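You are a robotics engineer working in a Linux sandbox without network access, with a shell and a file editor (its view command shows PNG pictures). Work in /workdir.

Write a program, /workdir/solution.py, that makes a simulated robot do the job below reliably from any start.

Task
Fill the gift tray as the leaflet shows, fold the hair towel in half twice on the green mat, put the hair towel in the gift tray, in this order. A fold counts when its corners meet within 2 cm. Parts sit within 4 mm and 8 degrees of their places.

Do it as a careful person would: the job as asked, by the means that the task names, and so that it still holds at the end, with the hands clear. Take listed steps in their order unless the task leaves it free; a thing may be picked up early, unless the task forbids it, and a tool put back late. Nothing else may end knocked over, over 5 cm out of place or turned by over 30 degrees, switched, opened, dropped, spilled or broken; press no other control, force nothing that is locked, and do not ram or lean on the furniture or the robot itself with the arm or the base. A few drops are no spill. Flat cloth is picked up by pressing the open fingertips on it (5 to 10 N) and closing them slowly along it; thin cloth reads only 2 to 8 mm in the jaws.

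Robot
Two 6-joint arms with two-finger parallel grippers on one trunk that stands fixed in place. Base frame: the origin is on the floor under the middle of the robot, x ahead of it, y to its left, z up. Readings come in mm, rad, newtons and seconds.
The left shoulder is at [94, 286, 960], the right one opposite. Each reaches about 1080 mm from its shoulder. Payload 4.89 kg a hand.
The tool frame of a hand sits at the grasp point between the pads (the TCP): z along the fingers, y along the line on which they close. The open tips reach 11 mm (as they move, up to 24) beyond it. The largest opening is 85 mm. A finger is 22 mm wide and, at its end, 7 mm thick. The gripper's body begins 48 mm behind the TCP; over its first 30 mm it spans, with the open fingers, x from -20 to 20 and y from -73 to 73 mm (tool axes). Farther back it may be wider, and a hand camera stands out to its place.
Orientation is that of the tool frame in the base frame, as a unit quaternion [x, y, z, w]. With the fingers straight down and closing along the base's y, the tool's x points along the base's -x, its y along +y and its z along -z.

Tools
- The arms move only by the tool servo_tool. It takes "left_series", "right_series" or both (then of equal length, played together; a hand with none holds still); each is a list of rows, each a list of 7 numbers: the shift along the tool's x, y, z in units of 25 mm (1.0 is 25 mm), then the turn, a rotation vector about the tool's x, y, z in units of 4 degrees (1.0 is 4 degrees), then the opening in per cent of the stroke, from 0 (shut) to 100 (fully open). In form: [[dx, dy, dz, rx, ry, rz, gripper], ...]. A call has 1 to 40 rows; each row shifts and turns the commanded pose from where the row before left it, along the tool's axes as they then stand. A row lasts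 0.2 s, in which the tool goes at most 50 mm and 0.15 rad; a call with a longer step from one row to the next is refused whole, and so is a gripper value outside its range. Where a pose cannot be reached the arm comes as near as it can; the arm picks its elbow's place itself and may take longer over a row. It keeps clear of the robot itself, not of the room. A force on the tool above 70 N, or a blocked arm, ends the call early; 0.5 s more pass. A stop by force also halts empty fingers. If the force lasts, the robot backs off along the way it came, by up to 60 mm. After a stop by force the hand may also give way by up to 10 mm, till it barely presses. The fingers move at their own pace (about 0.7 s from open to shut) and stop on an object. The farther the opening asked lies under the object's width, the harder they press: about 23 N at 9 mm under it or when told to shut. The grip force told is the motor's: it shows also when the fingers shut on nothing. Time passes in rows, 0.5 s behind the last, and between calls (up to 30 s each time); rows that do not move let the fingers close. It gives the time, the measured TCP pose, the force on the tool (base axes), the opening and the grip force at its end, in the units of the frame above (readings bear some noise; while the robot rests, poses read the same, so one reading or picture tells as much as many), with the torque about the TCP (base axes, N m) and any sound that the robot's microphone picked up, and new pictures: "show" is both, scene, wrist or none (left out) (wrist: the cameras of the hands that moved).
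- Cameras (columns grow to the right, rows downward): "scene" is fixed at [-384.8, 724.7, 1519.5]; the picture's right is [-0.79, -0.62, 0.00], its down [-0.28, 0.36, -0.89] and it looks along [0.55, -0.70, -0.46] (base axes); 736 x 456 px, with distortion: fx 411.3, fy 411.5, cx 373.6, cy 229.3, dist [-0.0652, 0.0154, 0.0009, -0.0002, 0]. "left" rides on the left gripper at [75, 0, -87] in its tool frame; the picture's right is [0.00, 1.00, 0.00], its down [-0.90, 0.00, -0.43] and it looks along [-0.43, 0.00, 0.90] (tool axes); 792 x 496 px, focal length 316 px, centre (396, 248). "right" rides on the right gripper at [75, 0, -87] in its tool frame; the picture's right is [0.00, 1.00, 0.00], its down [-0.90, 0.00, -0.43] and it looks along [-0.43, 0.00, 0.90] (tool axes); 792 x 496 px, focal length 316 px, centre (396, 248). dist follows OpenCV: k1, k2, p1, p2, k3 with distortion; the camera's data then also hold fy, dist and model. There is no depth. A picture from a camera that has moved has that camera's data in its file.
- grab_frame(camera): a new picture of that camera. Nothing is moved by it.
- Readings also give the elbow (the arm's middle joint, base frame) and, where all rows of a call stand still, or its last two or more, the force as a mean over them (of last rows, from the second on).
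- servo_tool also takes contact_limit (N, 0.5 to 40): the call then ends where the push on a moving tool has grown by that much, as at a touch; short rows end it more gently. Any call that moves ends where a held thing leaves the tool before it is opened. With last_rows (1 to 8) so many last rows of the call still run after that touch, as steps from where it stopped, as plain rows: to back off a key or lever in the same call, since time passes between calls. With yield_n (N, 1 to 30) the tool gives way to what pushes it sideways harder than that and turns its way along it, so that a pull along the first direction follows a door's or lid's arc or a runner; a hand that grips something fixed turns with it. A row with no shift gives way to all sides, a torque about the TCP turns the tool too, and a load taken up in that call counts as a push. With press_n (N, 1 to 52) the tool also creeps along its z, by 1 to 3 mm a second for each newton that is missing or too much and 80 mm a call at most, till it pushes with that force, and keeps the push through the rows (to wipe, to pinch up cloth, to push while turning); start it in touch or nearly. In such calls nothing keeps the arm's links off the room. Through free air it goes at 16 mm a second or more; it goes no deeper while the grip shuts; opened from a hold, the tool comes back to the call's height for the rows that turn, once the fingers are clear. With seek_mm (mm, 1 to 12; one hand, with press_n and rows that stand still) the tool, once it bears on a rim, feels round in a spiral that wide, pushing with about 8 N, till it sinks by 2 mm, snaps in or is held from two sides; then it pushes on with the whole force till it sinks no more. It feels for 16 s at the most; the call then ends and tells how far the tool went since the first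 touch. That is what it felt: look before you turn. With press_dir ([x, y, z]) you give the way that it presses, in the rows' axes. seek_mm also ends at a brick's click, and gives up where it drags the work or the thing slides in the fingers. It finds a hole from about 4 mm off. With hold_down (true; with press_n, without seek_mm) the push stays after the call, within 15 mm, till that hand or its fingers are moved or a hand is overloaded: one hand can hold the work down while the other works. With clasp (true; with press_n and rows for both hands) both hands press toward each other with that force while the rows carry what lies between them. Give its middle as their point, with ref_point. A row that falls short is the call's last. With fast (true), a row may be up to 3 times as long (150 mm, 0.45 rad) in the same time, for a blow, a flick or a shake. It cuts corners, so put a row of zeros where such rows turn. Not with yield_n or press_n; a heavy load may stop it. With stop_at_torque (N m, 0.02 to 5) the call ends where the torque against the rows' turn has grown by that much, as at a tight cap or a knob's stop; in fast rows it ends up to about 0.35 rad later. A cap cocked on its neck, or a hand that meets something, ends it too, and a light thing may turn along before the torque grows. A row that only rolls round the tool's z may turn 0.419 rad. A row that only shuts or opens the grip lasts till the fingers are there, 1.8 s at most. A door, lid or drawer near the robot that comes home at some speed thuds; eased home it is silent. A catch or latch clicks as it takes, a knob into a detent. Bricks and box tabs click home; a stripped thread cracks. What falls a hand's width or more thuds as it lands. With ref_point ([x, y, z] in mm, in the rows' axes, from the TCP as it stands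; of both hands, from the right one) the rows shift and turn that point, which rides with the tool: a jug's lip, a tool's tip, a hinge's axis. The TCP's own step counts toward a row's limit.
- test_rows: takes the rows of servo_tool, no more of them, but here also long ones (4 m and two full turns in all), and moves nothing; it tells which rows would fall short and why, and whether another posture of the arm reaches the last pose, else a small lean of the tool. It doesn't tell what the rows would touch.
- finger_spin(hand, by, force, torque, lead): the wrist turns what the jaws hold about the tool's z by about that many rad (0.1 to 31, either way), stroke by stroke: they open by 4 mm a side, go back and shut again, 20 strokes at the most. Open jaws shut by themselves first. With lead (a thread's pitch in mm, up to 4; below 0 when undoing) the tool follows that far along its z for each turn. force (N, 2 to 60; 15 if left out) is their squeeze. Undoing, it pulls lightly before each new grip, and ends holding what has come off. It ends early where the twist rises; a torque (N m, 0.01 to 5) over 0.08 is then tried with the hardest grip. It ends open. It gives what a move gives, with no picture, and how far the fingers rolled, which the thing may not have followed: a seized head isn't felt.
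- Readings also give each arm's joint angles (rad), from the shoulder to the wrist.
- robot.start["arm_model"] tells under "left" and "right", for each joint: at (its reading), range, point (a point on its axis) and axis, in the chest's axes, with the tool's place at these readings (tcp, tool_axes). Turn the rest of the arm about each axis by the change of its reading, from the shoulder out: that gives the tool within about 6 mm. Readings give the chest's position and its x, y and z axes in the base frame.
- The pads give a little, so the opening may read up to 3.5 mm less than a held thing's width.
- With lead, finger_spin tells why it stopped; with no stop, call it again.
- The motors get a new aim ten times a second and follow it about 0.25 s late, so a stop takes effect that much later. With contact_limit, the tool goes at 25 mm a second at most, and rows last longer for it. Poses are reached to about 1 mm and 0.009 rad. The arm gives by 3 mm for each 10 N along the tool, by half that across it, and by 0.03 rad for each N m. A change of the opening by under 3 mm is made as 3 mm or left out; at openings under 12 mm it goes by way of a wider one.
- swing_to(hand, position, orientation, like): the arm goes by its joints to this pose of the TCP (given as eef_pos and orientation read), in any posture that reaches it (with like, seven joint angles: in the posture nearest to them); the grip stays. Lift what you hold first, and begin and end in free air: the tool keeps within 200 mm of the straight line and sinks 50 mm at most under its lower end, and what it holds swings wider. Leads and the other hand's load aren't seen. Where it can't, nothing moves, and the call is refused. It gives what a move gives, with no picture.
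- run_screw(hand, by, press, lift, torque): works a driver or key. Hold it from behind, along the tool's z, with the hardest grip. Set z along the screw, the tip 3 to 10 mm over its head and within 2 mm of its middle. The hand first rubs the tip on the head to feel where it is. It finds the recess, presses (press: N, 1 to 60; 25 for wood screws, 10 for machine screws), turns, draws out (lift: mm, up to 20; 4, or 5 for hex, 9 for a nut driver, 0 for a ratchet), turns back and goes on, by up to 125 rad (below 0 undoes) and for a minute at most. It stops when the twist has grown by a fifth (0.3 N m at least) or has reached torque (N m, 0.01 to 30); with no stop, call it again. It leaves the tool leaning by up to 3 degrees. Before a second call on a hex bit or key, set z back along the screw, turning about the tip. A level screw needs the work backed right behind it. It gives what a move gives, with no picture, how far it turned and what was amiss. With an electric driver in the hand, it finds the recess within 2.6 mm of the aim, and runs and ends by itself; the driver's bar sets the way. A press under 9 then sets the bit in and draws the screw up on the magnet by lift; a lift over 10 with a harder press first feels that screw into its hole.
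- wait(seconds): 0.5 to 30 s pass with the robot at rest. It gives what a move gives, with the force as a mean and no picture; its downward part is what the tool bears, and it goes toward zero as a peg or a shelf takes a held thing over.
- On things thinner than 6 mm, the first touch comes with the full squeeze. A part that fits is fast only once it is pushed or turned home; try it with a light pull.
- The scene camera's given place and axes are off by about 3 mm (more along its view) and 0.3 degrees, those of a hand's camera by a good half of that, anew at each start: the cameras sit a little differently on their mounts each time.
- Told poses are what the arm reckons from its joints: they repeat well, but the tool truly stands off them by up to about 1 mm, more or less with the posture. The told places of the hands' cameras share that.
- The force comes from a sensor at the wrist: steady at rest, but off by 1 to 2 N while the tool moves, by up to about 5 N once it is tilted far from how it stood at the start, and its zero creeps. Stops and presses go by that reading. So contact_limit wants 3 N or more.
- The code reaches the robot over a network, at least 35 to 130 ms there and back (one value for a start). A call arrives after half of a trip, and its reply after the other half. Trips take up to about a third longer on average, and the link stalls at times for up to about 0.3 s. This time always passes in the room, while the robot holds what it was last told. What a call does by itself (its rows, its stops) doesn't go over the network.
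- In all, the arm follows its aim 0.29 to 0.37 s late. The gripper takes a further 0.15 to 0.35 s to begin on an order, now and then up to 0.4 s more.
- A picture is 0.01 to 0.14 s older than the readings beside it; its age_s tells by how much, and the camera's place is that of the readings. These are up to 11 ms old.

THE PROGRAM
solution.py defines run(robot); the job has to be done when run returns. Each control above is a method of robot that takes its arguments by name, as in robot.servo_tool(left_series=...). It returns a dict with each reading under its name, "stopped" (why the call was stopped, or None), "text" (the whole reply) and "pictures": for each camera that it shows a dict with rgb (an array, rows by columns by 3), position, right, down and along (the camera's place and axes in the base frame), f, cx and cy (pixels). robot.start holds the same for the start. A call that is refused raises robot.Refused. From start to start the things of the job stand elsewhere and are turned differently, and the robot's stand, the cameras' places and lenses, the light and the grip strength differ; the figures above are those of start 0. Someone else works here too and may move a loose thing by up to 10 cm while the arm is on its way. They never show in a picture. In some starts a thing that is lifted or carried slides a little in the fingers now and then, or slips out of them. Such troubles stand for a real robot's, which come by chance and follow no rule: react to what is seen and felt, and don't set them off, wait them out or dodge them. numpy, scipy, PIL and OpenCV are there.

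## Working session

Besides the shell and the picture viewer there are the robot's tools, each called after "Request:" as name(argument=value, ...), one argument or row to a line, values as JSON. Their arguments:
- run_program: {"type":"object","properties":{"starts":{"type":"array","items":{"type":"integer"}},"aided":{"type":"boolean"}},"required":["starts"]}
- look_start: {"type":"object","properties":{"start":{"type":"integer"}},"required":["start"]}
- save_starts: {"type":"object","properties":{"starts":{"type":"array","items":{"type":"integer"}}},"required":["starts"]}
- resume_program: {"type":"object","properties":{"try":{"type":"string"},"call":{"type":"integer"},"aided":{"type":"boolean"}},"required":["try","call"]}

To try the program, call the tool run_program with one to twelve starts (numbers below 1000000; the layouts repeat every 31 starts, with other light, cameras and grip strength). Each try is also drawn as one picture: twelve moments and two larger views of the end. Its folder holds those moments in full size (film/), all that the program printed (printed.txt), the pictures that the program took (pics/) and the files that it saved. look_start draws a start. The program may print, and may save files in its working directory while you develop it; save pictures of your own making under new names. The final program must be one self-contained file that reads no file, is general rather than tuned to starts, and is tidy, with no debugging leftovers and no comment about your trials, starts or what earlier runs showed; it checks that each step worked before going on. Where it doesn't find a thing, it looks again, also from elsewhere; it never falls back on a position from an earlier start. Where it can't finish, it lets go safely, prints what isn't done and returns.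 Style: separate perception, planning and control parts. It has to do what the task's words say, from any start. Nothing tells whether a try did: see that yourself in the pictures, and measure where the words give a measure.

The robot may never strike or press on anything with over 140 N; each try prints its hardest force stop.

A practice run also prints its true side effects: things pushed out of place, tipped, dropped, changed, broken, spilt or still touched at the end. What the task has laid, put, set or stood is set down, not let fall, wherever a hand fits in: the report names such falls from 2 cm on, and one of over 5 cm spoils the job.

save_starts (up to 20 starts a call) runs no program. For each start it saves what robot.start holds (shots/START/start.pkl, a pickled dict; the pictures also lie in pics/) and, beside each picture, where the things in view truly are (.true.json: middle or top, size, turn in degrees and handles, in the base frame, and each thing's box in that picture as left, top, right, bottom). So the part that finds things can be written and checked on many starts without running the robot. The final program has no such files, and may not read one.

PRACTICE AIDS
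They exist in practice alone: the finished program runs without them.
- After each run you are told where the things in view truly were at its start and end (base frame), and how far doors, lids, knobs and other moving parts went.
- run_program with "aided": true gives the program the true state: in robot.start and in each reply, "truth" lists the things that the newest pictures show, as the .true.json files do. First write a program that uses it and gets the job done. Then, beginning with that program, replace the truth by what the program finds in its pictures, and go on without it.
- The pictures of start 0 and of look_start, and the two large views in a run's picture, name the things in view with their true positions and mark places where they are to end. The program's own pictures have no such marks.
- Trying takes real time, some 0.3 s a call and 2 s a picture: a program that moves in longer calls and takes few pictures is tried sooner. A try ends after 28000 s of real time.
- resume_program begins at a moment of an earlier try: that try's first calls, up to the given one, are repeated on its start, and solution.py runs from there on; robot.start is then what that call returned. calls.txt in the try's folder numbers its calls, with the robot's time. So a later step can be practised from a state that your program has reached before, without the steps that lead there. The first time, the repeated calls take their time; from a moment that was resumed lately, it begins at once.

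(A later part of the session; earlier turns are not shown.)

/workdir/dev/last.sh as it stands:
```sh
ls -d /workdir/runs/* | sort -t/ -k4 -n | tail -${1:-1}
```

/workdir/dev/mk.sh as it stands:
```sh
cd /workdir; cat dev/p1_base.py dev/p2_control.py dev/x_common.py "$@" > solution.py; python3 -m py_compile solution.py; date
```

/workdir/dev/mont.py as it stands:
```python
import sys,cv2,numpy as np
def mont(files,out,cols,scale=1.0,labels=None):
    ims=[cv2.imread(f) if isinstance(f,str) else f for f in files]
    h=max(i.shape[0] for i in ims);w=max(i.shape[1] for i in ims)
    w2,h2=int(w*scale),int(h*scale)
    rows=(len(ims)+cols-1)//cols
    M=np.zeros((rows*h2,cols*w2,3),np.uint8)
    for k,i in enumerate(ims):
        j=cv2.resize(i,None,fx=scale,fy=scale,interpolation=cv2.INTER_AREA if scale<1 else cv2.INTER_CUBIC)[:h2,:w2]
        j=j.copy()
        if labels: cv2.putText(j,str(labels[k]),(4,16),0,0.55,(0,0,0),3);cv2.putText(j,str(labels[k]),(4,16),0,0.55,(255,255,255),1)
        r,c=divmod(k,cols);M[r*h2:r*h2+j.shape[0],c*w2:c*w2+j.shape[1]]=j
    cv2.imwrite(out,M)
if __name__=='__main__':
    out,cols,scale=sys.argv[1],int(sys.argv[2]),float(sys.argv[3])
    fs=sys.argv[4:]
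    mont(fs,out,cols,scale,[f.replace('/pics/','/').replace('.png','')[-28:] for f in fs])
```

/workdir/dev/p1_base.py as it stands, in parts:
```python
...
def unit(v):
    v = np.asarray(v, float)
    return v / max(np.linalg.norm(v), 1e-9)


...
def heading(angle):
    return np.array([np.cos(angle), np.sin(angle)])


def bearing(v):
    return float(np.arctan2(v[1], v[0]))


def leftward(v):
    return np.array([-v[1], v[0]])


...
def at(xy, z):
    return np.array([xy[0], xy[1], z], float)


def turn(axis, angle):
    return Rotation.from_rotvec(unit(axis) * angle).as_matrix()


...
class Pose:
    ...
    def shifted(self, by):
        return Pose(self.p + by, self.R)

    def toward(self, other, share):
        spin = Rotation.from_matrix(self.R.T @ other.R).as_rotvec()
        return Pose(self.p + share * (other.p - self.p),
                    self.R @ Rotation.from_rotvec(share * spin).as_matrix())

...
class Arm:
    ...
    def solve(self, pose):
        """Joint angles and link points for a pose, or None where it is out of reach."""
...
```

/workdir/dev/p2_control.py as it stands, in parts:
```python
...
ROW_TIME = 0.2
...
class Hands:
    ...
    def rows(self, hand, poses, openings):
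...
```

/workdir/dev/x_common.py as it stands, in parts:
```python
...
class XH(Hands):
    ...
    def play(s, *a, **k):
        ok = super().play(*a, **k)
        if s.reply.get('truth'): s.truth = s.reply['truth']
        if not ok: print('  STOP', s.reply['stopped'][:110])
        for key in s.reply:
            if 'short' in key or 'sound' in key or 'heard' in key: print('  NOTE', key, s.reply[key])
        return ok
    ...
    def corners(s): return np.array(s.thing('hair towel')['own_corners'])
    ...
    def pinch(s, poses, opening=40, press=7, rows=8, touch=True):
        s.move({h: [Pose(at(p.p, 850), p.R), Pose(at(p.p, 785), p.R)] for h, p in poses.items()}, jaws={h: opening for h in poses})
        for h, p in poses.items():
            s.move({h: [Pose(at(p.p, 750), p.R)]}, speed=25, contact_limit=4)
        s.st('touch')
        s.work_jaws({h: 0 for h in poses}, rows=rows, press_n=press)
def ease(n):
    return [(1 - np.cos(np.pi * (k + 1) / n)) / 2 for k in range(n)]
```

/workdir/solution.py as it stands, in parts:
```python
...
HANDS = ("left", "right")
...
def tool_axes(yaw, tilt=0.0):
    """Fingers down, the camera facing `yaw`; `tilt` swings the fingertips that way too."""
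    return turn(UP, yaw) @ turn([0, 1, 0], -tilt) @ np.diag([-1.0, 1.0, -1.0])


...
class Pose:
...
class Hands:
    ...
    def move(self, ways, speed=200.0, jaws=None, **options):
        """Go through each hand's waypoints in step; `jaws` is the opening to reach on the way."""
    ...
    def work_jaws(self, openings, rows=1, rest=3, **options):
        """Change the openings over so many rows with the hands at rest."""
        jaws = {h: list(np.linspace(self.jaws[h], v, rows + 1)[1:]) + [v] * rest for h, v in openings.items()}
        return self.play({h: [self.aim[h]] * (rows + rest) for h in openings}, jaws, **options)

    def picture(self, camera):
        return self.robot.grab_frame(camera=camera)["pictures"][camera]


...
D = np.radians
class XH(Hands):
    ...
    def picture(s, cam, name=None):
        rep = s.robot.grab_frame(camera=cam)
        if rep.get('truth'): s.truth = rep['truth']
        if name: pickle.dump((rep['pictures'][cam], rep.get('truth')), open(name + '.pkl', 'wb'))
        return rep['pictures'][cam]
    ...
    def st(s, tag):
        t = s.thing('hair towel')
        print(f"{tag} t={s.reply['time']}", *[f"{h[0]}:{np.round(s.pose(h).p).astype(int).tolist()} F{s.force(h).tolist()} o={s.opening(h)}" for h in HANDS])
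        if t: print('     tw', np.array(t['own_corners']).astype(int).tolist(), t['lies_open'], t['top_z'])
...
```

Request:
run_program(
  starts=[0],
  aided=true,
)

```text
start 0: the program ran to its end; ended at 30 s after 19 calls; force stops 0; side effects: wk towel is still touched; picture: runs/007_start0/film.png
truly, at the start (base frame, mm): mini shampoo middle [654.0, 365.0, 782.0], turned 115.0 degrees; mini conditioner middle [629.0, 277.0, 782.0], turned 74.0 degrees; mini shower gel middle [655.0, 218.0, 782.0], turned -85.0 degrees; wrapped soap middle [635.0, 143.0, 760.0], turned 158.0 degrees; hair towel middle [795.0, -185.0, 762.0], its own corners [[793.0, -189.0, 746.0], [919.0, -281.0, 749.0], [865.0, -75.0, 745.0], [678.0, -76.0, 745.0]], 38% lying open; green mat top [775.0, -155.0, 742.0], turned -90.0 degrees; gift tray top [864.0, 235.0, 745.0], turned 180.0 degrees; gift tray middle [830.0, 235.0, 757.0], turned 180.0 degrees
truly, at the end (base frame, mm): mini shampoo middle [654.0, 365.0, 782.0], turned 115.0 degrees; mini conditioner middle [629.0, 277.0, 782.0], turned 74.0 degrees; mini shower gel middle [655.0, 218.0, 782.0], turned -85.0 degrees; wrapped soap middle [635.0, 143.0, 760.0], turned 158.0 degrees; hair towel middle [773.0, -160.0, 950.0], its own corners [[762.0, -362.0, 827.0], [792.0, -341.0, 1072.0], [787.0, 31.0, 1072.0], [788.0, 46.0, 819.0]], 14% lying open; green mat top [775.0, -155.0, 742.0], turned -90.0 degrees; gift tray top [864.0, 235.0, 745.0], turned 180.0 degrees; gift tray middle [830.0, 235.0, 757.0], turned 180.0 degrees; red mailer left inner wall middle [733.0, -561.0, 741.0], turned to -0.0 degrees (shut 90.0, open 0.0); gift leaflet middle [1113.0, -10.0, 873.0], turned -89.0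 degrees; red mailer left wall top middle [733.0, -590.0, 741.0], turned to -0.0 degrees (shut 90.0, open 0.0); red mailer left outer wall middle [733.0, -620.0, 741.0], turned to -0.0 degrees (shut 90.0, open 0.0); red mailer left back ear middle [809.0, -628.0, 741.0], turned to 0.0 degrees (shut 90.0, open 0.0)
truly, parts that move: red mailer left inner wall turns from 90 (shut) to 0 (open) degrees: -0 at the start, -0 to -0 on the way, -0 at the end; red mailer left wall top turns from 90 (shut) to 0 (open) degrees: -0 at the start, -0 to -0 on the way, -0 at the end; red mailer left lid wing turns from 90 (shut) to 0 (open) degrees: 0 at the start, 0 to 0 on the way, 0 at the end; red mailer left back ear turns from 90 (shut) to 0 (open) degrees: 0 at the start, 0 to 0 on the way, 0 at the end; red mailer left outer wall turns from 90 (shut) to 0 (open) degrees: -0 at the start, -0 to -0 on the way, -0 at the end; red mailer left front ear turns from 90 (shut) to 0 (open) degrees: -0 at the start, -0 to -0 on the way, -0 at the end
[array([ 0.41,  1.16,  0.87,  2.41,  1.53, -0.11]), array([ 0.02,  1.07,  0.93,  2.08,  1.56, -0.16])]
  STOP stopped in row 5 (left hand): the force on the tool changed by as much as was asked; the commanded pose now li
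  STOP stopped in row 6 (right hand): the force on the tool changed by as much as was asked; the commanded pose now l
touch t=8.4 l:[852, -78, 771] F[0.6, 0.7, 2.1] o=36.4 r:[907, -269, 768] F[-0.2, 0.0, 2.5] o=36.4
     tw [[793, -189, 746], [919, -280, 747], [866, -76, 745], [678, -76, 745]] 0.38 810.0
pinched t=17.9 l:[853, -79, 771] F[0.1, 0.9, 7.4] o=3.2 r:[907, -268, 769] F[0.3, 0.7, 7.3] o=8.4
     tw [[793, -189, 746], [915, -271, 748], [862, -83, 755], [677, -76, 745]] 0.38 810.0
lifted t=22.1 l:[780, -12, 1088] F[0.8, 0.5, 0.8] o=2.8 r:[781, -300, 1090] F[0.1, 1.9, -0.4] o=6.8
     tw [[793, -356, 834], [792, -293, 1071], [787, -17, 1071], [816, 39, 827]] 0.27 1076.0
stretch t=23.2 l:[780, -5, 1088] F[1.1, 0.8, 0.4] o=2.8 r:[781, -307, 1089] F[1.1, 1.1, 0.0] o=6.8
     tw [[777, -350, 831], [792, -299, 1071], [787, -11, 1072], [816, 41, 825]] 0.26 1076.0
stretch t=24.3 l:[780, 2, 1087] F[0.5, -0.6, 0.9] o=2.8 r:[782, -314, 1089] F[0.4, 1.4, -0.5] o=6.8
     tw [[757, -349, 831], [792, -307, 1071], [787, -3, 1071], [813, 42, 824]] 0.26 1076.0
stretch t=25.4 l:[780, 9, 1088] F[0.7, 0.9, 0.7] o=2.8 r:[781, -321, 1089] F[1.4, 2.3, -0.1] o=6.8
     tw [[768, -356, 829], [792, -314, 1071], [787, 4, 1072], [805, 45, 822]] 0.25 1076.0
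stretch t=26.5 l:[780, 16, 1088] F[0.8, 0.6, 0.6] o=2.8 r:[782, -328, 1090] F[0.4, 0.7, -0.4] o=6.8
     tw [[765, -355, 829], [792, -320, 1072], [787, 10, 1072], [804, 45, 821]] 0.24 1076.0
stretch t=27.6 l:[780, 23, 1088] F[0.7, 0.8, 1.4] o=2.8 r:[782, -336, 1090] F[1.1, 1.9, 0.0] o=6.8
     tw [[763, -358, 829], [792, -328, 1071], [788, 18, 1072], [802, 45, 820]] 0.21 1076.0
stretch t=28.7 l:[780, 30, 1088] F[0.6, 0.1, 0.6] o=2.8 r:[782, -342, 1090] F[0.7, 1.9, 0.1] o=6.8
     tw [[759, -360, 828], [792, -335, 1071], [788, 24, 1071], [793, 45, 819]] 0.16 1076.0
stretch t=29.8 l:[780, 36, 1088] F[0.7, -3.0, 0.6] o=2.8 r:[782, -348, 1090] F[0.3, 3.8, -0.8] o=6.8
     tw [[761, -363, 827], [792, -341, 1072], [787, 31, 1072], [783, 46, 819]] 0.14 1077.0
stretched t=29.8 l:[780, 36, 1088] F[0.7, -3.0, 0.6] o=2.8 r:[782, -348, 1090] F[0.3, 3.8, -0.8] o=6.8
     tw [[762, -363, 827], [792, -341, 1072], [787, 31, 1072], [787, 46, 819]] 0.14 1077.0
```

```bash
cd /workdir; cat > dev/pics.sh <<'E'
# usage: pics.sh cols scale [rundir]
cd /workdir; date; d=${3:-$(bash dev/last.sh)}; python3 dev/mont.py view/a.png $1 $2 $(ls $d/pics/*.png | grep -v 000_)
E
bash dev/pics.sh 3 0.7
```

```text
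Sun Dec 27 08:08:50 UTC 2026
```

View /workdir/view/a.png

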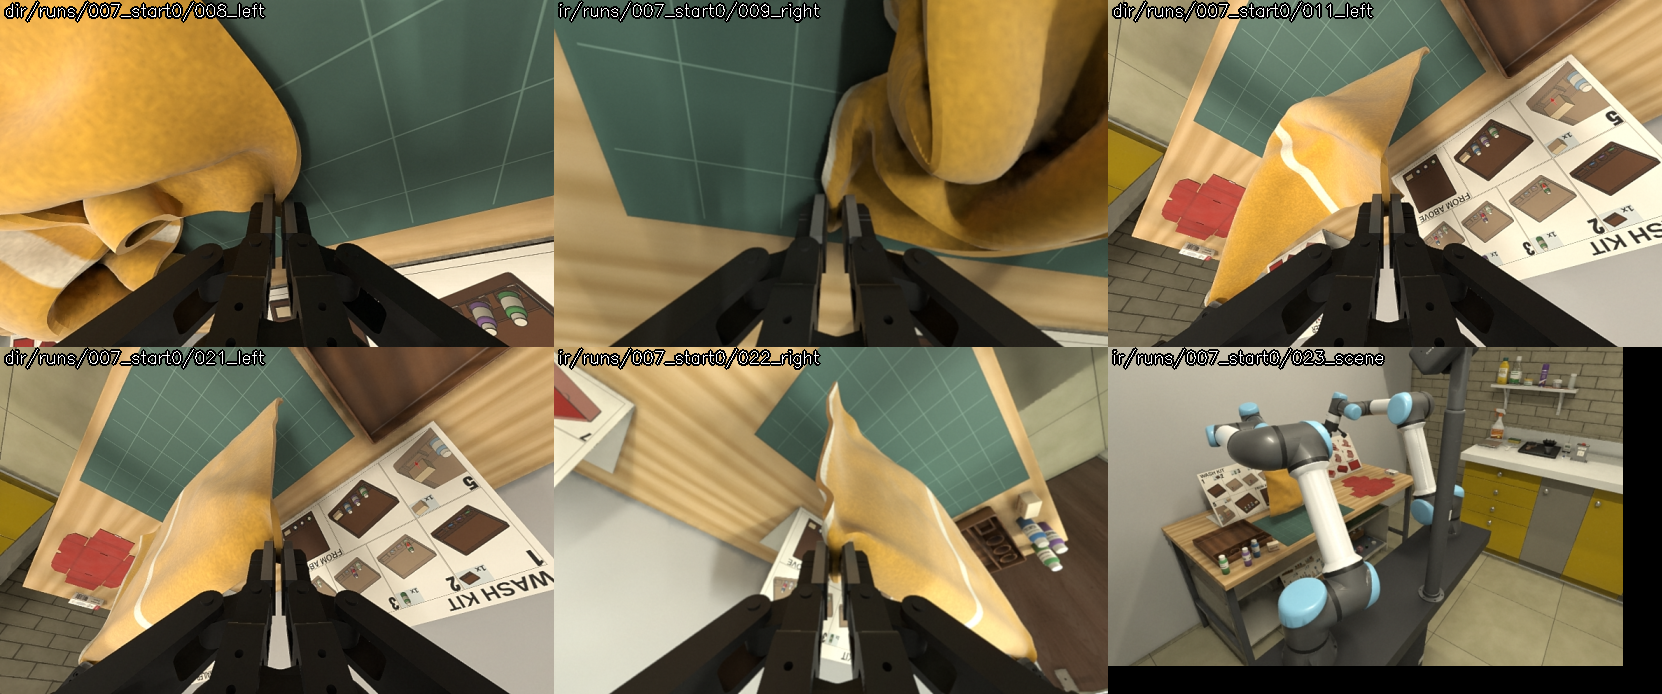

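```bash
cd /workdir
cat > dev/e4.py <<'E'
def run(robot):
    b = XH(robot)
    for h in HANDS: b.jaws[h] = 0
    RL, RR = b.aim['left'].R, b.aim['right'].R
    def both(x, z, half=190): return {'left': Pose(np.array([x, -155 + half, z]), RL), 'right': Pose(np.array([x, -155 - half, z]), RR)}
    def go(pts, speed):
        b.move({h: [both(*p)[h] for p in pts] for h in HANDS}, speed=speed)
    go([(610, 1045)], 100)
    b.picture('scene'); b.st('hang')
    go([(660, 1005), (880, 785), (895, 772)], 100)
    b.picture('left'); b.st('laid')
    b.work_jaws({h: 30 for h in HANDS}, rows=3)
    b.st('open')
    go([(895, 850)], 150)
    b.move({'left': [Pose(np.array([700, 250, 1000.]), tool_axes(0, 0))], 'right': [Pose(np.array([740, -155, 1050.]), tool_axes(0, D(-15)))]}, jaws={h: 85 for h in HANDS})
    b.picture('right', 'flat'); b.st('flat')
    b.move({'right': [Pose(np.array([680, -300, 820.]), tool_axes(0, D(10)))]})
    b.picture('right'); b.st('flat')
E
bash dev/mk.sh dev/e4.py
```

```text
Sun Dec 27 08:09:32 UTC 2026
```

Request:
resume_program(
  try="runs/007_start0",
  call=19,
  aided=true,
)

```text
start 0: the program ran to its end; ended at 47 s after 10 calls; force stops 0; side effects: none; picture: runs/008_start0/film.png
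truly, at the start (base frame, mm): mini shampoo middle [654.0, 365.0, 782.0], turned 115.0 degrees; mini conditioner middle [629.0, 277.0, 782.0], turned 74.0 degrees; mini shower gel middle [655.0, 218.0, 782.0], turned -85.0 degrees; wrapped soap middle [635.0, 143.0, 760.0], turned 158.0 degrees; hair towel middle [795.0, -185.0, 762.0], its own corners [[793.0, -189.0, 746.0], [919.0, -281.0, 749.0], [865.0, -75.0, 745.0], [678.0, -76.0, 745.0]], 38% lying open; green mat top [775.0, -155.0, 742.0], turned -90.0 degrees; gift tray top [864.0, 235.0, 745.0], turned 180.0 degrees; gift tray middle [830.0, 235.0, 757.0], turned 180.0 degrees
truly, at the end (base frame, mm): mini shampoo middle [654.0, 365.0, 782.0], turned 115.0 degrees; mini conditioner middle [629.0, 277.0, 782.0], turned 74.0 degrees; mini shower gel middle [655.0, 218.0, 782.0], turned -85.0 degrees; wrapped soap middle [635.0, 143.0, 760.0], turned 158.0 degrees; hair towel middle [782.0, -160.0, 746.0], its own corners [[718.0, -368.0, 745.0], [918.0, -360.0, 748.0], [909.0, 42.0, 753.0], [695.0, 48.0, 745.0]], 88% lying open; green mat top [775.0, -155.0, 742.0], turned -90.0 degrees; gift tray top [864.0, 235.0, 745.0], turned 180.0 degrees; red mailer left inner wall middle [733.0, -561.0, 741.0], turned to -0.0 degrees (shut 90.0, open 0.0); gift tray middle [830.0, 235.0, 757.0], turned 180.0 degrees; red mailer left wall top middle [733.0, -590.0, 741.0], turned to -0.0 degrees (shut 90.0, open 0.0); red mailer left outer wall middle [733.0, -620.0, 741.0], turned to -0.0 degrees (shut 90.0, open 0.0); red mailer left front ear middle [656.0, -628.0, 741.0], turned to -0.0 degrees (shut 90.0, open 0.0); red mailer left back ear middle [809.0, -628.0, 741.0], turned to 0.0 degrees (shut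 90.0, open 0.0); red mailer left lid wing middle [888.0, -639.0, 741.0], turned to 0.0 degrees (shut 90.0, open 0.0); red mailer front wall middle [655.0, -735.0, 741.0], turned to 0.0 degrees (shut 90.0, open 0.0); red mailer middle [733.0, -735.0, 741.0], turned -90.0 degrees
truly, parts that move: red mailer left inner wall turns from 90 (shut) to 0 (open) degrees: -0 at the start, -0 to -0 on the way, -0 at the end; red mailer left wall top turns from 90 (shut) to 0 (open) degrees: -0 at the start, -0 to -0 on the way, -0 at the end; red mailer left lid wing turns from 90 (shut) to 0 (open) degrees: 0 at the start, 0 to 0 on the way, 0 at the end; red mailer left back ear turns from 90 (shut) to 0 (open) degrees: 0 at the start, 0 to 0 on the way, 0 at the end; red mailer left outer wall turns from 90 (shut) to 0 (open) degrees: -0 at the start, -0 to -0 on the way, -0 at the end; red mailer left front ear turns from 90 (shut) to 0 (open) degrees: -0 at the start, -0 to -0 on the way, -0 at the end; red mailer lid turns from 90 (shut) to 0 (open) degrees: -0 at the start, -0 to -0 on the way, -0 at the end; red mailer front wall turns from 90 (shut) to 0 (open) degrees: 0 at the start, 0 to 0 on the way, 0 at the end
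hang t=32.5 l:[610, 35, 1045] F[1.0, -0.7, 0.8] o=2.8 r:[610, -346, 1044] F[0.8, 2.7, 0.3] o=6.8
     tw [[582, -360, 781], [620, -338, 1026], [617, 30, 1029], [611, 49, 776]] 0.15 1031.0
laid t=37.5 l:[894, 35, 772] F[-0.5, -1.2, 4.5] o=2.8 r:[895, -347, 772] F[0.1, 3.2, 0.9] o=6.8
     tw [[718, -368, 745], [906, -340, 753], [901, 30, 756], [695, 48, 745]] 0.86 762.0
open t=40.6 l:[894, 36, 772] F[0.6, 1.4, 2.4] o=29.6 r:[895, -347, 772] F[0.7, 0.9, 0.2] o=30.0
     tw [[718, -368, 745], [911, -349, 755], [899, 35, 757], [695, 48, 745]] 0.87 762.0
flat t=44.5 l:[699, 250, 1001] F[0.4, 0.5, -0.4] o=85.2 r:[740, -155, 1050] F[-0.4, 0.3, -1.2] o=85.2
     tw [[718, -368, 745], [918, -360, 748], [909, 42, 753], [695, 48, 745]] 0.88 762.0
flat t=46.8 l:[700, 250, 1001] F[0.8, 0.5, -0.2] o=85.2 r:[679, -301, 820] F[0.7, 0.2, 0.2] o=85.2
     tw [[718, -368, 745], [918, -360, 748], [909, 42, 753], [695, 48, 745]] 0.88 762.0
```

```bash
cd /workdir; bash dev/pics.sh 2 1; ls $(bash dev/last.sh) $(bash dev/last.sh)/pics
```

```text
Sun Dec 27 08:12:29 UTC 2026
/workdir/runs/008_start0:
calls.txt
film
film.png
flat.pkl
pics
printed.txt
solution.py

/workdir/runs/008_start0/pics:
024_scene.json
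024_scene.png
026_scene.json
026_scene.png
028_left.json
028_left.png
033_right.json
033_right.png
036_right.json
036_right.png
```

View /workdir/view/a.png

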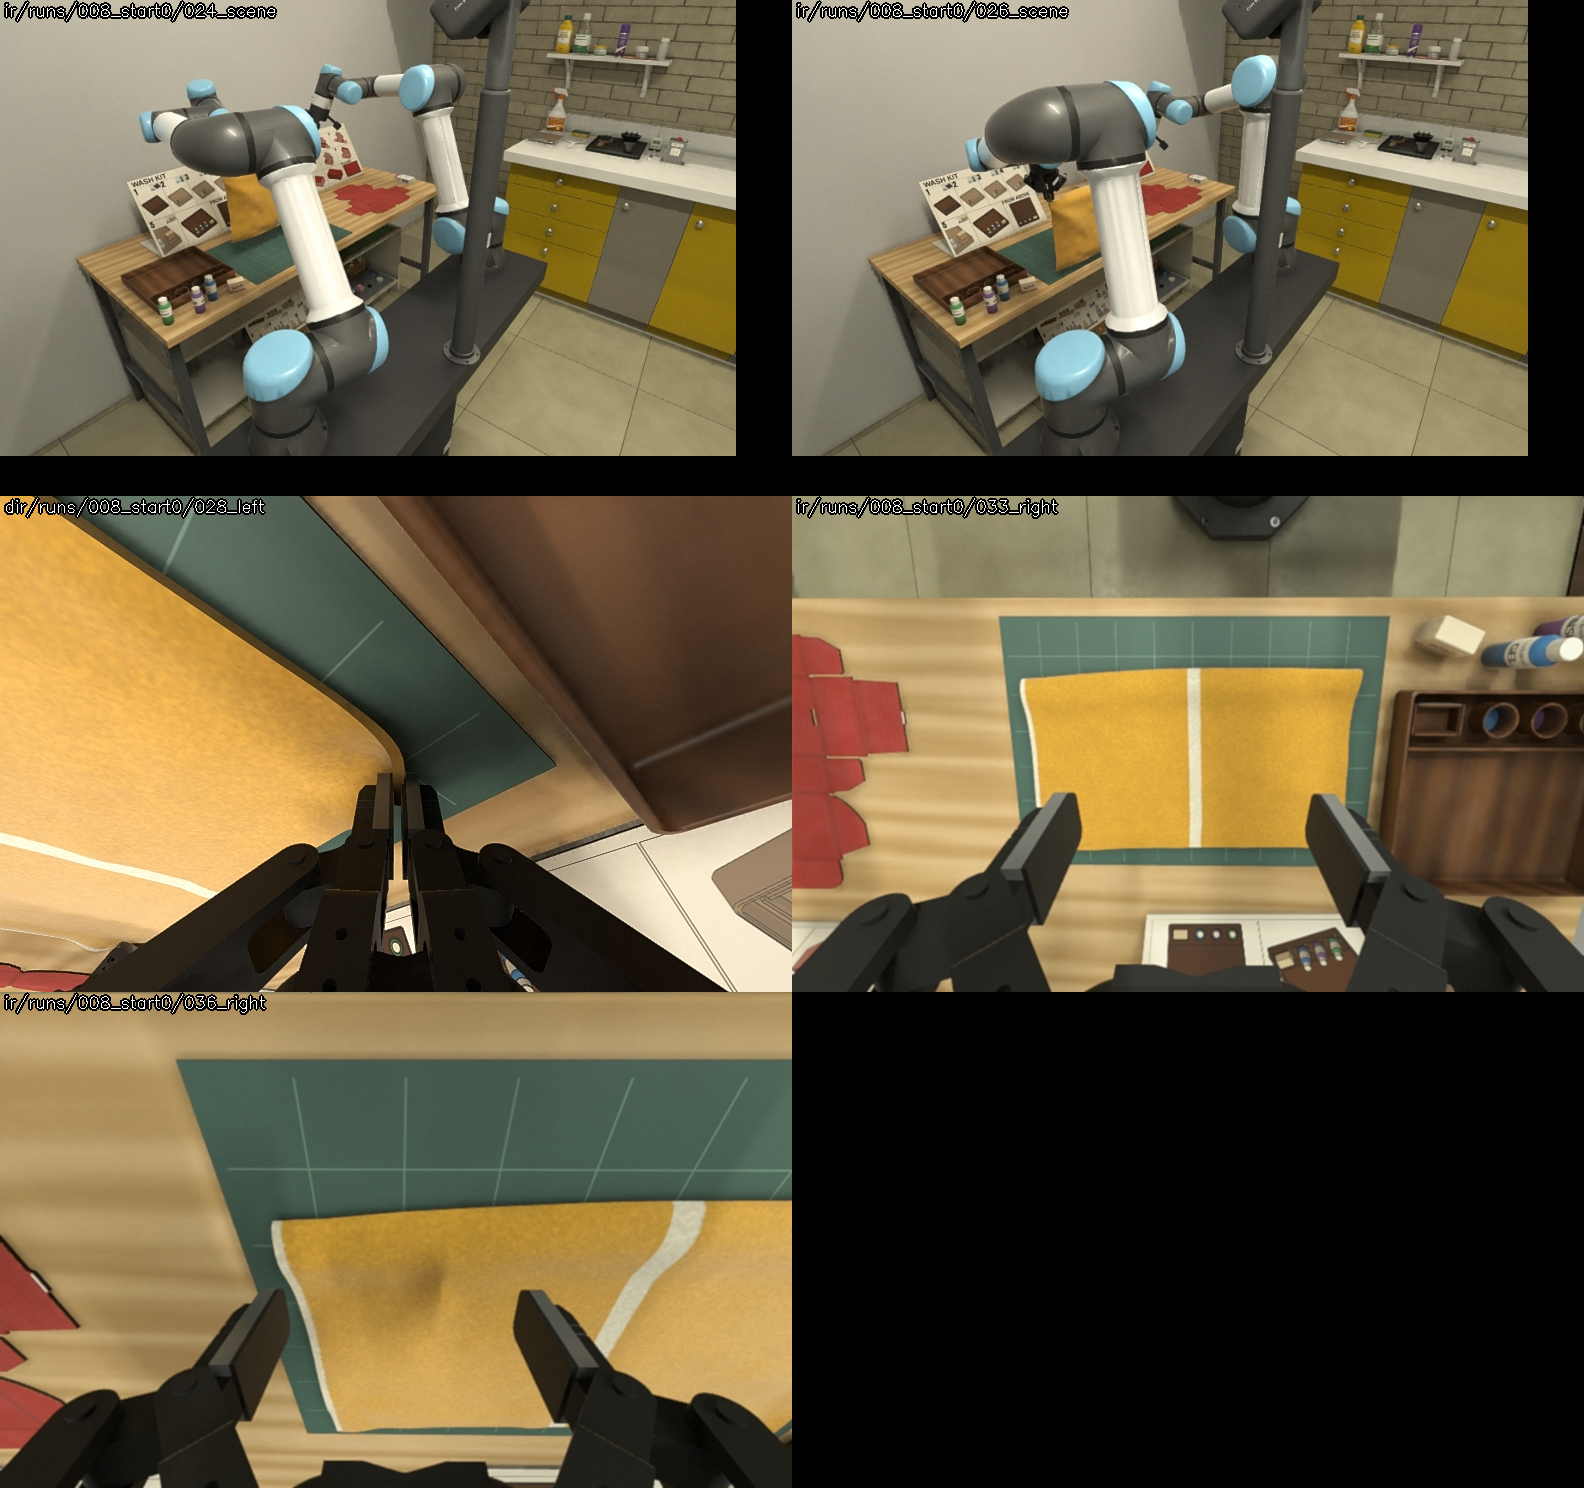

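```bash
cd /workdir; cat runs/008_start0/calls.txt | tail -14
```

```text
16 29.8 s servo_tool
17 29.9 s grab_frame
18 29.9 s grab_frame
19 30.0 s grab_frame
20 32.5 s servo_tool
21 32.6 s grab_frame
22 37.5 s servo_tool
23 37.5 s grab_frame
24 40.6 s servo_tool
25 41.9 s servo_tool
26 44.5 s servo_tool
27 44.5 s grab_frame
28 46.8 s servo_tool
29 46.8 s grab_frame
```

```bash
cd /workdir
cat >> dev/x_common.py <<'E'
def smooth_path(points, speed, ramp=4):
    """rows along a polyline with eased start and end"""
    pts = np.array(points, float); s = np.r_[0, np.cumsum(np.linalg.norm(np.diff(pts, axis=0), axis=1))]
    n = max(2, int(np.ceil(s[-1] / (speed * ROW_TIME))))
    v = np.convolve(np.ones(n), np.hanning(ramp + 2)[1:-1]); u = np.cumsum(v) / v.sum() * s[-1]
    return np.stack([np.interp(u, s, pts[:, k]) for k in range(pts.shape[1])], 1)
def glide(b, pts, speed, ends=None):
    """both/one hand: pts = {hand: [xyz,...]}, orientation blends to ends[hand]"""
    hs = list(pts)
    P = np.hstack([np.vstack([b.aim[h].p] + [np.array(p, float) for p in pts[h]]) for h in hs])
    Q = smooth_path(P, speed * np.sqrt(len(hs)))
    tr = {}
    for k, h in enumerate(hs):
        R1 = (ends or {}).get(h, b.aim[h].R)
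        tr[h] = [Pose(q[3*k:3*k+3], b.aim[h].toward(Pose(q[:3], R1), e).R) for q, e in zip(Q, ease(len(Q)))]
    return b.play(tr)
def report(b, tag):
    c = b.corners(); d = lambda i, j: np.round(c[i] - c[j]).astype(int).tolist()
    print(tag, '0-3', d(0, 3), '1-2', d(1, 2), '0-1', d(0, 1), '3-2', d(3, 2))
E
cat > dev/e5.py <<'E'
def run(robot):
    b = XH(robot)
    for h in HANDS: b.jaws[h] = 0
    def go(pts, speed, half=190):
        glide(b, {'left': [(x, -155 + half, z) for x, z in pts], 'right': [(x, -155 - half, z) for x, z in pts]}, speed)
    go([(560, 1030)], 120)
    b.picture('left'); b.st('hang')
    go([(640, 1003), (700, 965), (885, 790), (905, 775)], 120)
    b.picture('left'); b.st('laid')
    b.work_jaws({h: 30 for h in HANDS}, rows=1, rest=1)
    b.move({'left': [b.aim['left'].shifted([0, 0, 80]), Pose(np.array([640, 150, 950.]), tool_axes(0, 0))], 'right': [b.aim['right'].shifted([0, 0, 80]), Pose(np.array([760, -155, 1050.]), tool_axes(0, D(-15)))]})
    b.picture('right', 'flat'); b.st('flat'); report(b, 'flat')
    c = b.corners()
    near, far = (c[0] + c[3]) / 2, (c[1] + c[2]) / 2
    u = unit((far - near)[:2]); a = bearing(u)
    L = Pose(at(near[:2] + 14 * u, 770), tool_axes(a, D(0)))
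    R = Pose(at(far[:2] - 14 * u, 770), tool_axes(a, D(15)))
    b.move({'left': [Pose(at(L.p, 900), L.R)], 'right': [Pose(at(R.p, 900), R.R)]})
    b.pinch({'left': L, 'right': R}, opening=40)
    b.picture('left'); b.picture('right'); b.st('pinched')
    def go2(pts, speed):
        glide(b, {h: [at(P.p[:2] + s * leftward(u), z) for s, z in pts] for h, P in zip(HANDS, (L, R))}, speed)
    go2([(0, 940), (-130, 985)], 120)
    b.picture('left'); b.picture('scene'); b.st('hang2'); report(b, 'hang2')
    go2([(-50, 950), (0, 915), (115, 800), (135, 780)], 120)
    b.picture('left'); b.st('laid2')
    b.work_jaws({h: 30 for h in HANDS}, rows=1, rest=1)
    b.move({'left': [b.aim['left'].shifted([0, 0, 80]), Pose(np.array([640, 200, 950.]), tool_axes(0, 0))], 'right': [b.aim['right'].shifted([0, 0, 80]), Pose(np.array([760, -125, 1000.]), tool_axes(0, D(-15)))]})
    b.picture('right', 'fold1'); b.st('fold1'); report(b, 'fold1')
E
bash dev/mk.sh dev/e5.py
```

```text
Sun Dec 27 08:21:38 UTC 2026
```

Request:
resume_program(
  try="runs/007_start0",
  call=19,
  aided=true,
)

```text
start 0: the program ran to its end; ended at 62 s after 22 calls; force stops 0; side effects: none; picture: runs/009_start0/film.png
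truly, at the start (base frame, mm): mini shampoo middle [654.0, 365.0, 782.0], turned 115.0 degrees; mini conditioner middle [629.0, 277.0, 782.0], turned 74.0 degrees; mini shower gel middle [655.0, 218.0, 782.0], turned -85.0 degrees; wrapped soap middle [635.0, 143.0, 760.0], turned 158.0 degrees; hair towel middle [795.0, -185.0, 762.0], its own corners [[793.0, -189.0, 746.0], [919.0, -281.0, 749.0], [865.0, -75.0, 745.0], [678.0, -76.0, 745.0]], 38% lying open; green mat top [775.0, -155.0, 742.0], turned -90.0 degrees; gift tray top [864.0, 235.0, 745.0], turned 180.0 degrees; gift tray middle [830.0, 235.0, 757.0], turned 180.0 degrees
truly, at the end (base frame, mm): mini shampoo middle [654.0, 365.0, 782.0], turned 115.0 degrees; mini conditioner middle [629.0, 277.0, 782.0], turned 74.0 degrees; mini shower gel middle [655.0, 218.0, 782.0], turned -85.0 degrees; wrapped soap middle [635.0, 143.0, 760.0], turned 158.0 degrees; hair towel middle [787.0, -158.0, 745.0], its own corners [[656.0, -368.0, 747.0], [929.0, -358.0, 751.0], [921.0, 45.0, 753.0], [649.0, 49.0, 745.0]], 100% lying open; green mat top [775.0, -155.0, 742.0], turned -90.0 degrees; gift tray top [864.0, 235.0, 745.0], turned 180.0 degrees; gift leaflet middle [1113.0, -10.0, 873.0], turned -89.0 degrees; gift tray middle [830.0, 235.0, 757.0], turned 180.0 degrees
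truly, parts that move: red mailer left inner wall turns from 90 (shut) to 0 (open) degrees: -0 at the start, -0 to -0 on the way, -0 at the end; red mailer left wall top turns from 90 (shut) to 0 (open) degrees: -0 at the start, -0 to -0 on the way, -0 at the end; red mailer left outer wall turns from 90 (shut) to 0 (open) degrees: -0 at the start, -0 to -0 on the way, -0 at the end; red mailer left back ear turns from 90 (shut) to 0 (open) degrees: 0 at the start, 0 to 0 on the way, 0 at the end; red mailer left front ear turns from 90 (shut) to 0 (open) degrees: -0 at the start, -0 to -0 on the way, -0 at the end; red mailer left lid wing turns from 90 (shut) to 0 (open) degrees: 0 at the start, 0 to 0 on the way, 0 at the end; red mailer lid turns from 90 (shut) to 0 (open) degrees: -0 at the start, -0 to -0 on the way, -0 at the end; red mailer tuck flap turns from 90 (shut) to 0 (open) degrees: -0 at the start, -0 to -0 on the way, -0 at the end
hang t=33.3 l:[561, 36, 1030] F[1.0, -1.2, 1.4] o=2.8 r:[559, -346, 1029] F[1.1, 2.5, -0.6] o=6.8
     tw [[543, -358, 765], [570, -339, 1011], [568, 30, 1014], [577, 49, 762]] 0.14 1016.0
laid t=38.5 l:[905, 37, 776] F[-0.7, -1.7, 3.4] o=2.8 r:[904, -346, 774] F[0.6, 2.8, 0.3] o=6.8
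     tw [[656, -368, 747], [914, -340, 756], [912, 31, 759], [649, 49, 745]] 0.99 761.0
flat t=43.9 l:[640, 150, 948] F[0.3, 0.5, 0.1] o=30.0 r:[760, -157, 1050] F[0.5, -0.3, -0.6] o=30.0
     tw [[656, -368, 747], [929, -358, 751], [921, 45, 753], [649, 49, 745]] 1.0 753.0
flat 0-3 [7, -417, 2] 1-2 [8, -403, -2] 0-1 [-273, -10, -4] 3-2 [-272, 4, -8]
touch t=51.1 l:[663, -130, 891] F[0.1, 0.3, 0.3] o=40.0 r:[911, -158, 884] F[0.6, 0.4, 1.0] o=40.0
     tw [[656, -368, 747], [929, -358, 751], [921, 45, 753], [649, 49, 745]] 1.0 753.0
pinched t=56.8 l:[664, -130, 826] F[0.6, 0.4, 0.1] o=0.0 r:[924, -158, 837] F[1.0, 0.8, 1.3] o=0.0
     tw [[656, -368, 747], [929, -358, 751], [921, 45, 753], [649, 49, 745]] 1.0 753.0
hang2 t=58.4 l:[665, -141, 872] F[0.7, 0.7, -0.2] o=0.0 r:[920, -158, 871] F[0.2, 0.0, -0.3] o=0.0
     tw [[656, -368, 747], [929, -358, 751], [921, 45, 753], [649, 49, 745]] 1.0 753.0
hang2 0-3 [7, -417, 2] 1-2 [8, -403, -2] 0-1 [-273, -10, -4] 3-2 [-272, 4, -8]
laid2 t=59.5 l:[665, -141, 871] F[0.8, 0.8, -0.1] o=0.0 r:[920, -159, 874] F[0.4, 0.2, 0.6] o=0.0
     tw [[656, -368, 747], [929, -358, 751], [921, 45, 753], [649, 49, 745]] 1.0 753.0
fold1 t=62.1 l:[664, -141, 901] F[0.7, 0.9, 0.1] o=30.0 r:[919, -159, 891] F[0.8, 0.8, -0.2] o=30.0
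     tw [[656, -368, 747], [929, -358, 751], [921, 45, 753], [649, 49, 745]] 1.0 753.0
fold1 0-3 [7, -417, 2] 1-2 [8, -403, -2] 0-1 [-273, -10, -4] 3-2 [-272, 4, -8]
```

```bash
cd /workdir; bash dev/pics.sh 3 0.65
```

```text
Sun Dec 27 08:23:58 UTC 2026
```

```bash
cd /workdir; cat runs/009_start0/calls.txt | tail -23 | tr '\n' ';'; ls runs/009_start0/film; python3 dev/mont.py view/a.png 2 1 runs/009_start0/film/0[89]*.png runs/009_start0/film/11*.png $(ls runs/009_start0/pics/*right.png | head -1)
```

```text
19 30.0 s grab_frame;20 33.3 s servo_tool;21 33.4 s grab_frame;22 38.5 s servo_tool;23 38.6 s grab_frame;24 40.3 s servo_tool;25 43.9 s servo_tool;26 43.9 s grab_frame;27 47.1 s servo_tool;28 48.7 s servo_tool;29 50.0 s servo_tool;30 51.1 s servo_tool;31 56.8 s servo_tool;32 56.8 s grab_frame;33 56.9 s grab_frame;34 58.4 s servo_tool;35 58.5 s grab_frame;36 58.5 s grab_frame;37 59.5 s servo_tool;38 59.5 s grab_frame;39 61.2 s servo_tool;40 62.1 s servo_tool;41 62.2 s grab_frame;00_30s.png
01_30s.png
02_30s.png
03_38s.png
04_44s.png
05_44s.png
06_50s.png
07_50s.png
08_57s.png
09_59s.png
10_59s.png
11_62s.png
```

View /workdir/view/a.png

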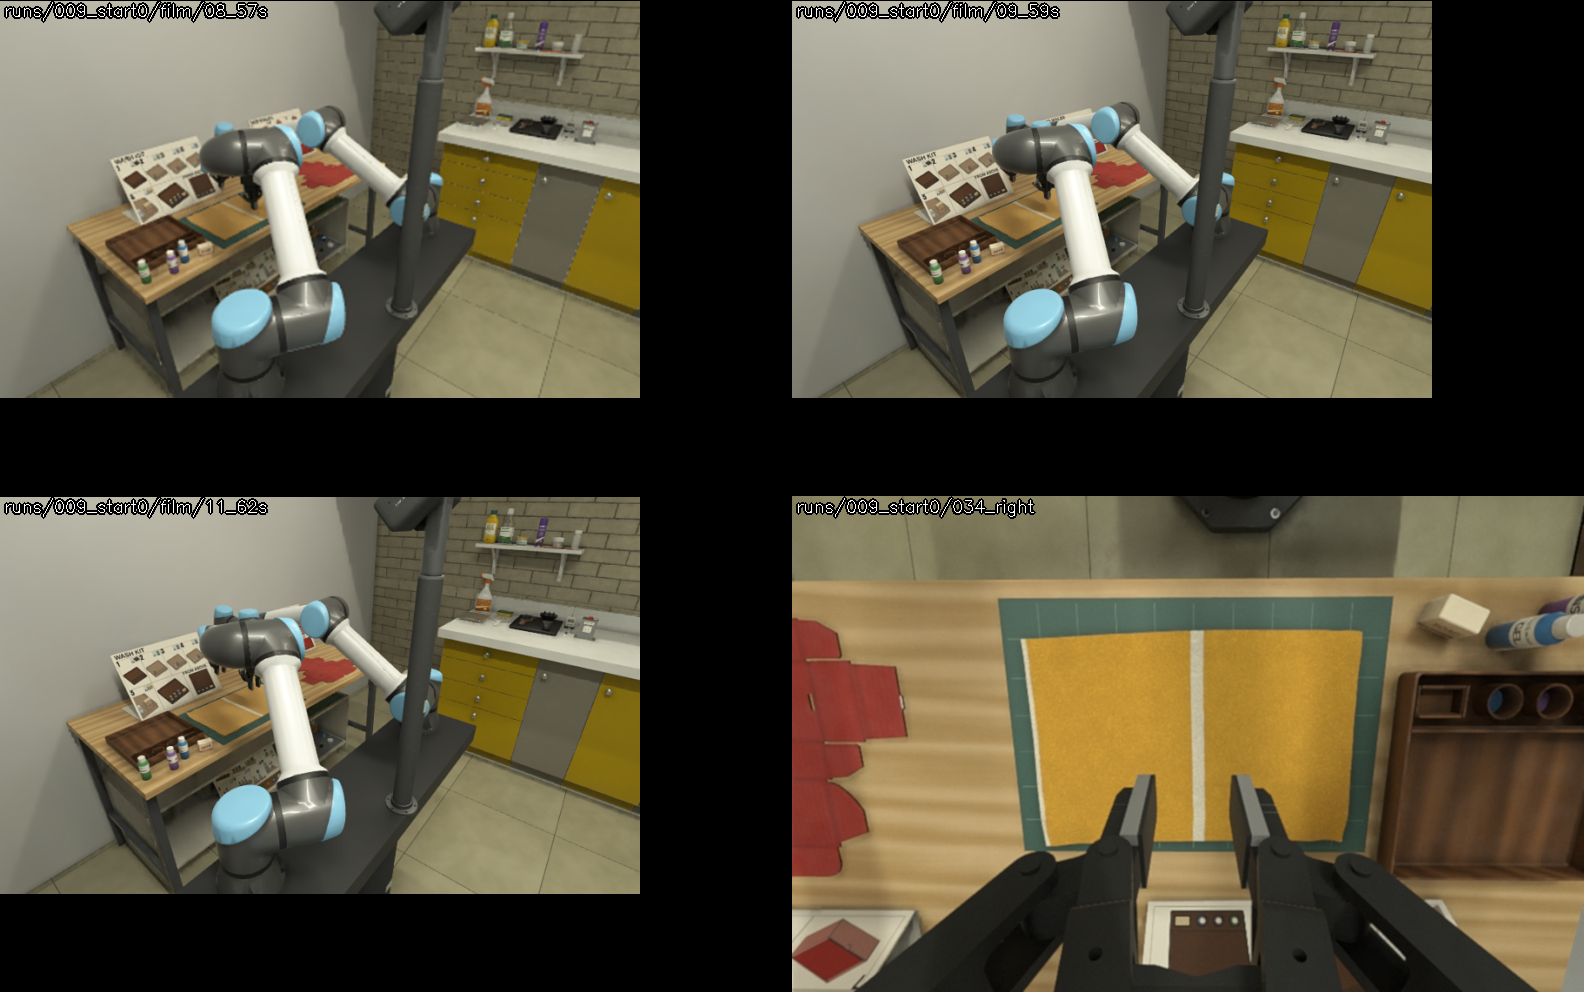

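```bash
cd /workdir
cat > dev/e6.py <<'E'
def run(robot):
    b = XH(robot); rng = np.random.default_rng(1)
    b.move({'left': [Pose(np.array([620, 250, 1000.]), tool_axes(0, 0))], 'right': [Pose(np.array([620, -250, 1000.]), tool_axes(0, 0))]})
    out = []
    while len(out) < 330:
        c = np.array([rng.uniform(650, 880), rng.uniform(-220, 150), rng.uniform(780, 1000)])
        a = rng.uniform(0, np.pi); u = at(heading(a), 0); tr = {}
        for h, s in zip(HANDS, (1, -1)):
            R = turn(at(heading(rng.uniform(0, 6.3)), 0), rng.uniform(0, 0.5)) @ tool_axes(rng.uniform(-2.0, 2.0), 0)
            A, B = Pose(c + s * u * 200, R), Pose(c + s * u * 20, R)
            tr[h] = [b.aim[h].toward(A, (k + 1) / 4) for k in range(4)] + [A.toward(B, (k + 1) / 24) for k in range(24)]
        sol = [b.arms[h].solve(p) for h in HANDS for p in tr[h]]
        if any(s is None or s[0][2] < 0.35 or abs(s[0][5]) > 2.8 for s in sol): continue
        rep = robot.test_rows(**{h + '_series': b.rows(h, tr[h], [40] * 28) for h in HANDS})
        if len(out) < 6: print(rep['text'][:500])
        out.append(({h: [(p.p, p.R) for p in tr[h]] for h in HANDS}, rep['text']))
    pickle.dump(out, open('coll.pkl', 'wb'))
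    L = Pose(np.array([660, -100, 950.]), tool_axes(0, 0)); R = Pose(np.array([800, -140, 950.]), tool_axes(0, 0))
    b.move({'left': [L], 'right': [R]}); print(b.reply['text'][:300], b.reply['text'][-600:], list(b.reply))
E
bash dev/mk.sh dev/e6.py
```

```text
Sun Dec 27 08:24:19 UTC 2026
```

Request:
run_program(
  starts=[0],
  aided=true,
)

```text
start 0: the program ran to its end; ended at 30 s after 332 calls; force stops 0; side effects: none; picture: runs/010_start0/film.png
truly, at the start (base frame, mm): mini shampoo middle [654.0, 365.0, 782.0], turned 115.0 degrees; mini conditioner middle [629.0, 277.0, 782.0], turned 74.0 degrees; mini shower gel middle [655.0, 218.0, 782.0], turned -85.0 degrees; wrapped soap middle [635.0, 143.0, 760.0], turned 158.0 degrees; hair towel middle [795.0, -185.0, 762.0], its own corners [[793.0, -189.0, 746.0], [919.0, -281.0, 749.0], [865.0, -75.0, 745.0], [678.0, -76.0, 745.0]], 38% lying open; green mat top [775.0, -155.0, 742.0], turned -90.0 degrees; gift tray top [864.0, 235.0, 745.0], turned 180.0 degrees; gift tray middle [830.0, 235.0, 757.0], turned 180.0 degrees
truly, at the end (base frame, mm): mini shampoo middle [654.0, 365.0, 782.0], turned 115.0 degrees; mini conditioner middle [629.0, 277.0, 782.0], turned 74.0 degrees; mini shower gel middle [655.0, 218.0, 782.0], turned -85.0 degrees; wrapped soap middle [635.0, 143.0, 760.0], turned 158.0 degrees; hair towel middle [795.0, -185.0, 762.0], its own corners [[793.0, -189.0, 746.0], [919.0, -281.0, 749.0], [865.0, -75.0, 745.0], [678.0, -76.0, 745.0]], 38% lying open; green mat top [775.0, -155.0, 742.0], turned -90.0 degrees; gift tray top [864.0, 235.0, 745.0], turned 180.0 degrees; gift leaflet middle [1113.0, -10.0, 873.0], turned -89.0 degrees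; gift tray middle [830.0, 235.0, 757.0], turned 180.0 degrees
truly, parts that move: red mailer left inner wall turns from 90 (shut) to 0 (open) degrees: -0 at the start, -0 to -0 on the way, -0 at the end; red mailer left wall top turns from 90 (shut) to 0 (open) degrees: -0 at the start, -0 to -0 on the way, -0 at the end
every row is in reach
left hand would fall short: row 22 (row 22: the arm would meet the other arm; short by 5.0 mm and 0.0 rad; another posture of the arm reaches the last pose)
every row is in reach
every row is in reach
every row is in reach
left hand would fall short: row 20 (row 20: the arm would meet the other arm; short by 5.0 mm and 0.0 rad; no clear posture reaches the last pose from here; it does with the tool turned by [-0.227, 0.122, -0.017] rad about the base axes)
time: 30.3
left_eef_pos: [659.1, -86.7, 951.2]
left_orientation: [0.002, 1.0, 0.002, 0.0]
left_wrist_force: [0.4, 0.2, 0.3]
left_wrist_torque: [-0.04, 0.08, 0.0]
left_opening: 85.2
left_finger_force: 0.1
left_joint angles: [0.531, 0.749, 0.0, 1.023, 1.77, 1.573, 0.529]
left_elbow: [305.9, 267.0, 127 uld meet the other arm; short by 12.0 mm and 0.0 rad)
right_eef_pos: [799.2, -138.9, 949.7]
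right_orientation: [-0.001, 1.0, 0.0, -0.001]
right_wrist_force: [0.1, -0.8, -0.3]
right_wrist_torque: [0.12, -0.01, -0.01]
right_opening: 85.2
right_finger_force: 0.0
right_joint angles: [0.194, 0.766, 0.0, 0.995, 1.759, 1.569, 0.192]
right_elbow: [347.9, -357.0, 1265.9]
left joints allow a turn about the tool's z of: [3.491, -2.443]
right joints allow a turn about the tool's z of: [2.793, -3.142]
chest position: [-0.0, -0.2, 959.9]
chest axes: [[1.0, -0.0001, 0.0], [0.0001, 1.0, 0.0], [0.0, 0.0, 1.0]] ['stopped', 'text', 'time', 'left_eef_pos', 'left_orientation', 'left_wrist_force', 'left_wrist_torque', 'left_opening', 'left_finger_force', 'left_joint angles', 'left_elbow', 'left hand out of reach, approached as far as the arm can', 'right_eef_pos', 'right_orientation', 'right_wrist_force', 'right_wrist_torque', 'right_opening', 'right_finger_force', 'right_joint angles', 'right_elbow', "left joints allow a turn about the tool's z of", "right joints allow a turn about the tool's z of", 'chest position', 'chest axes', 'truth', 'pictures']
```

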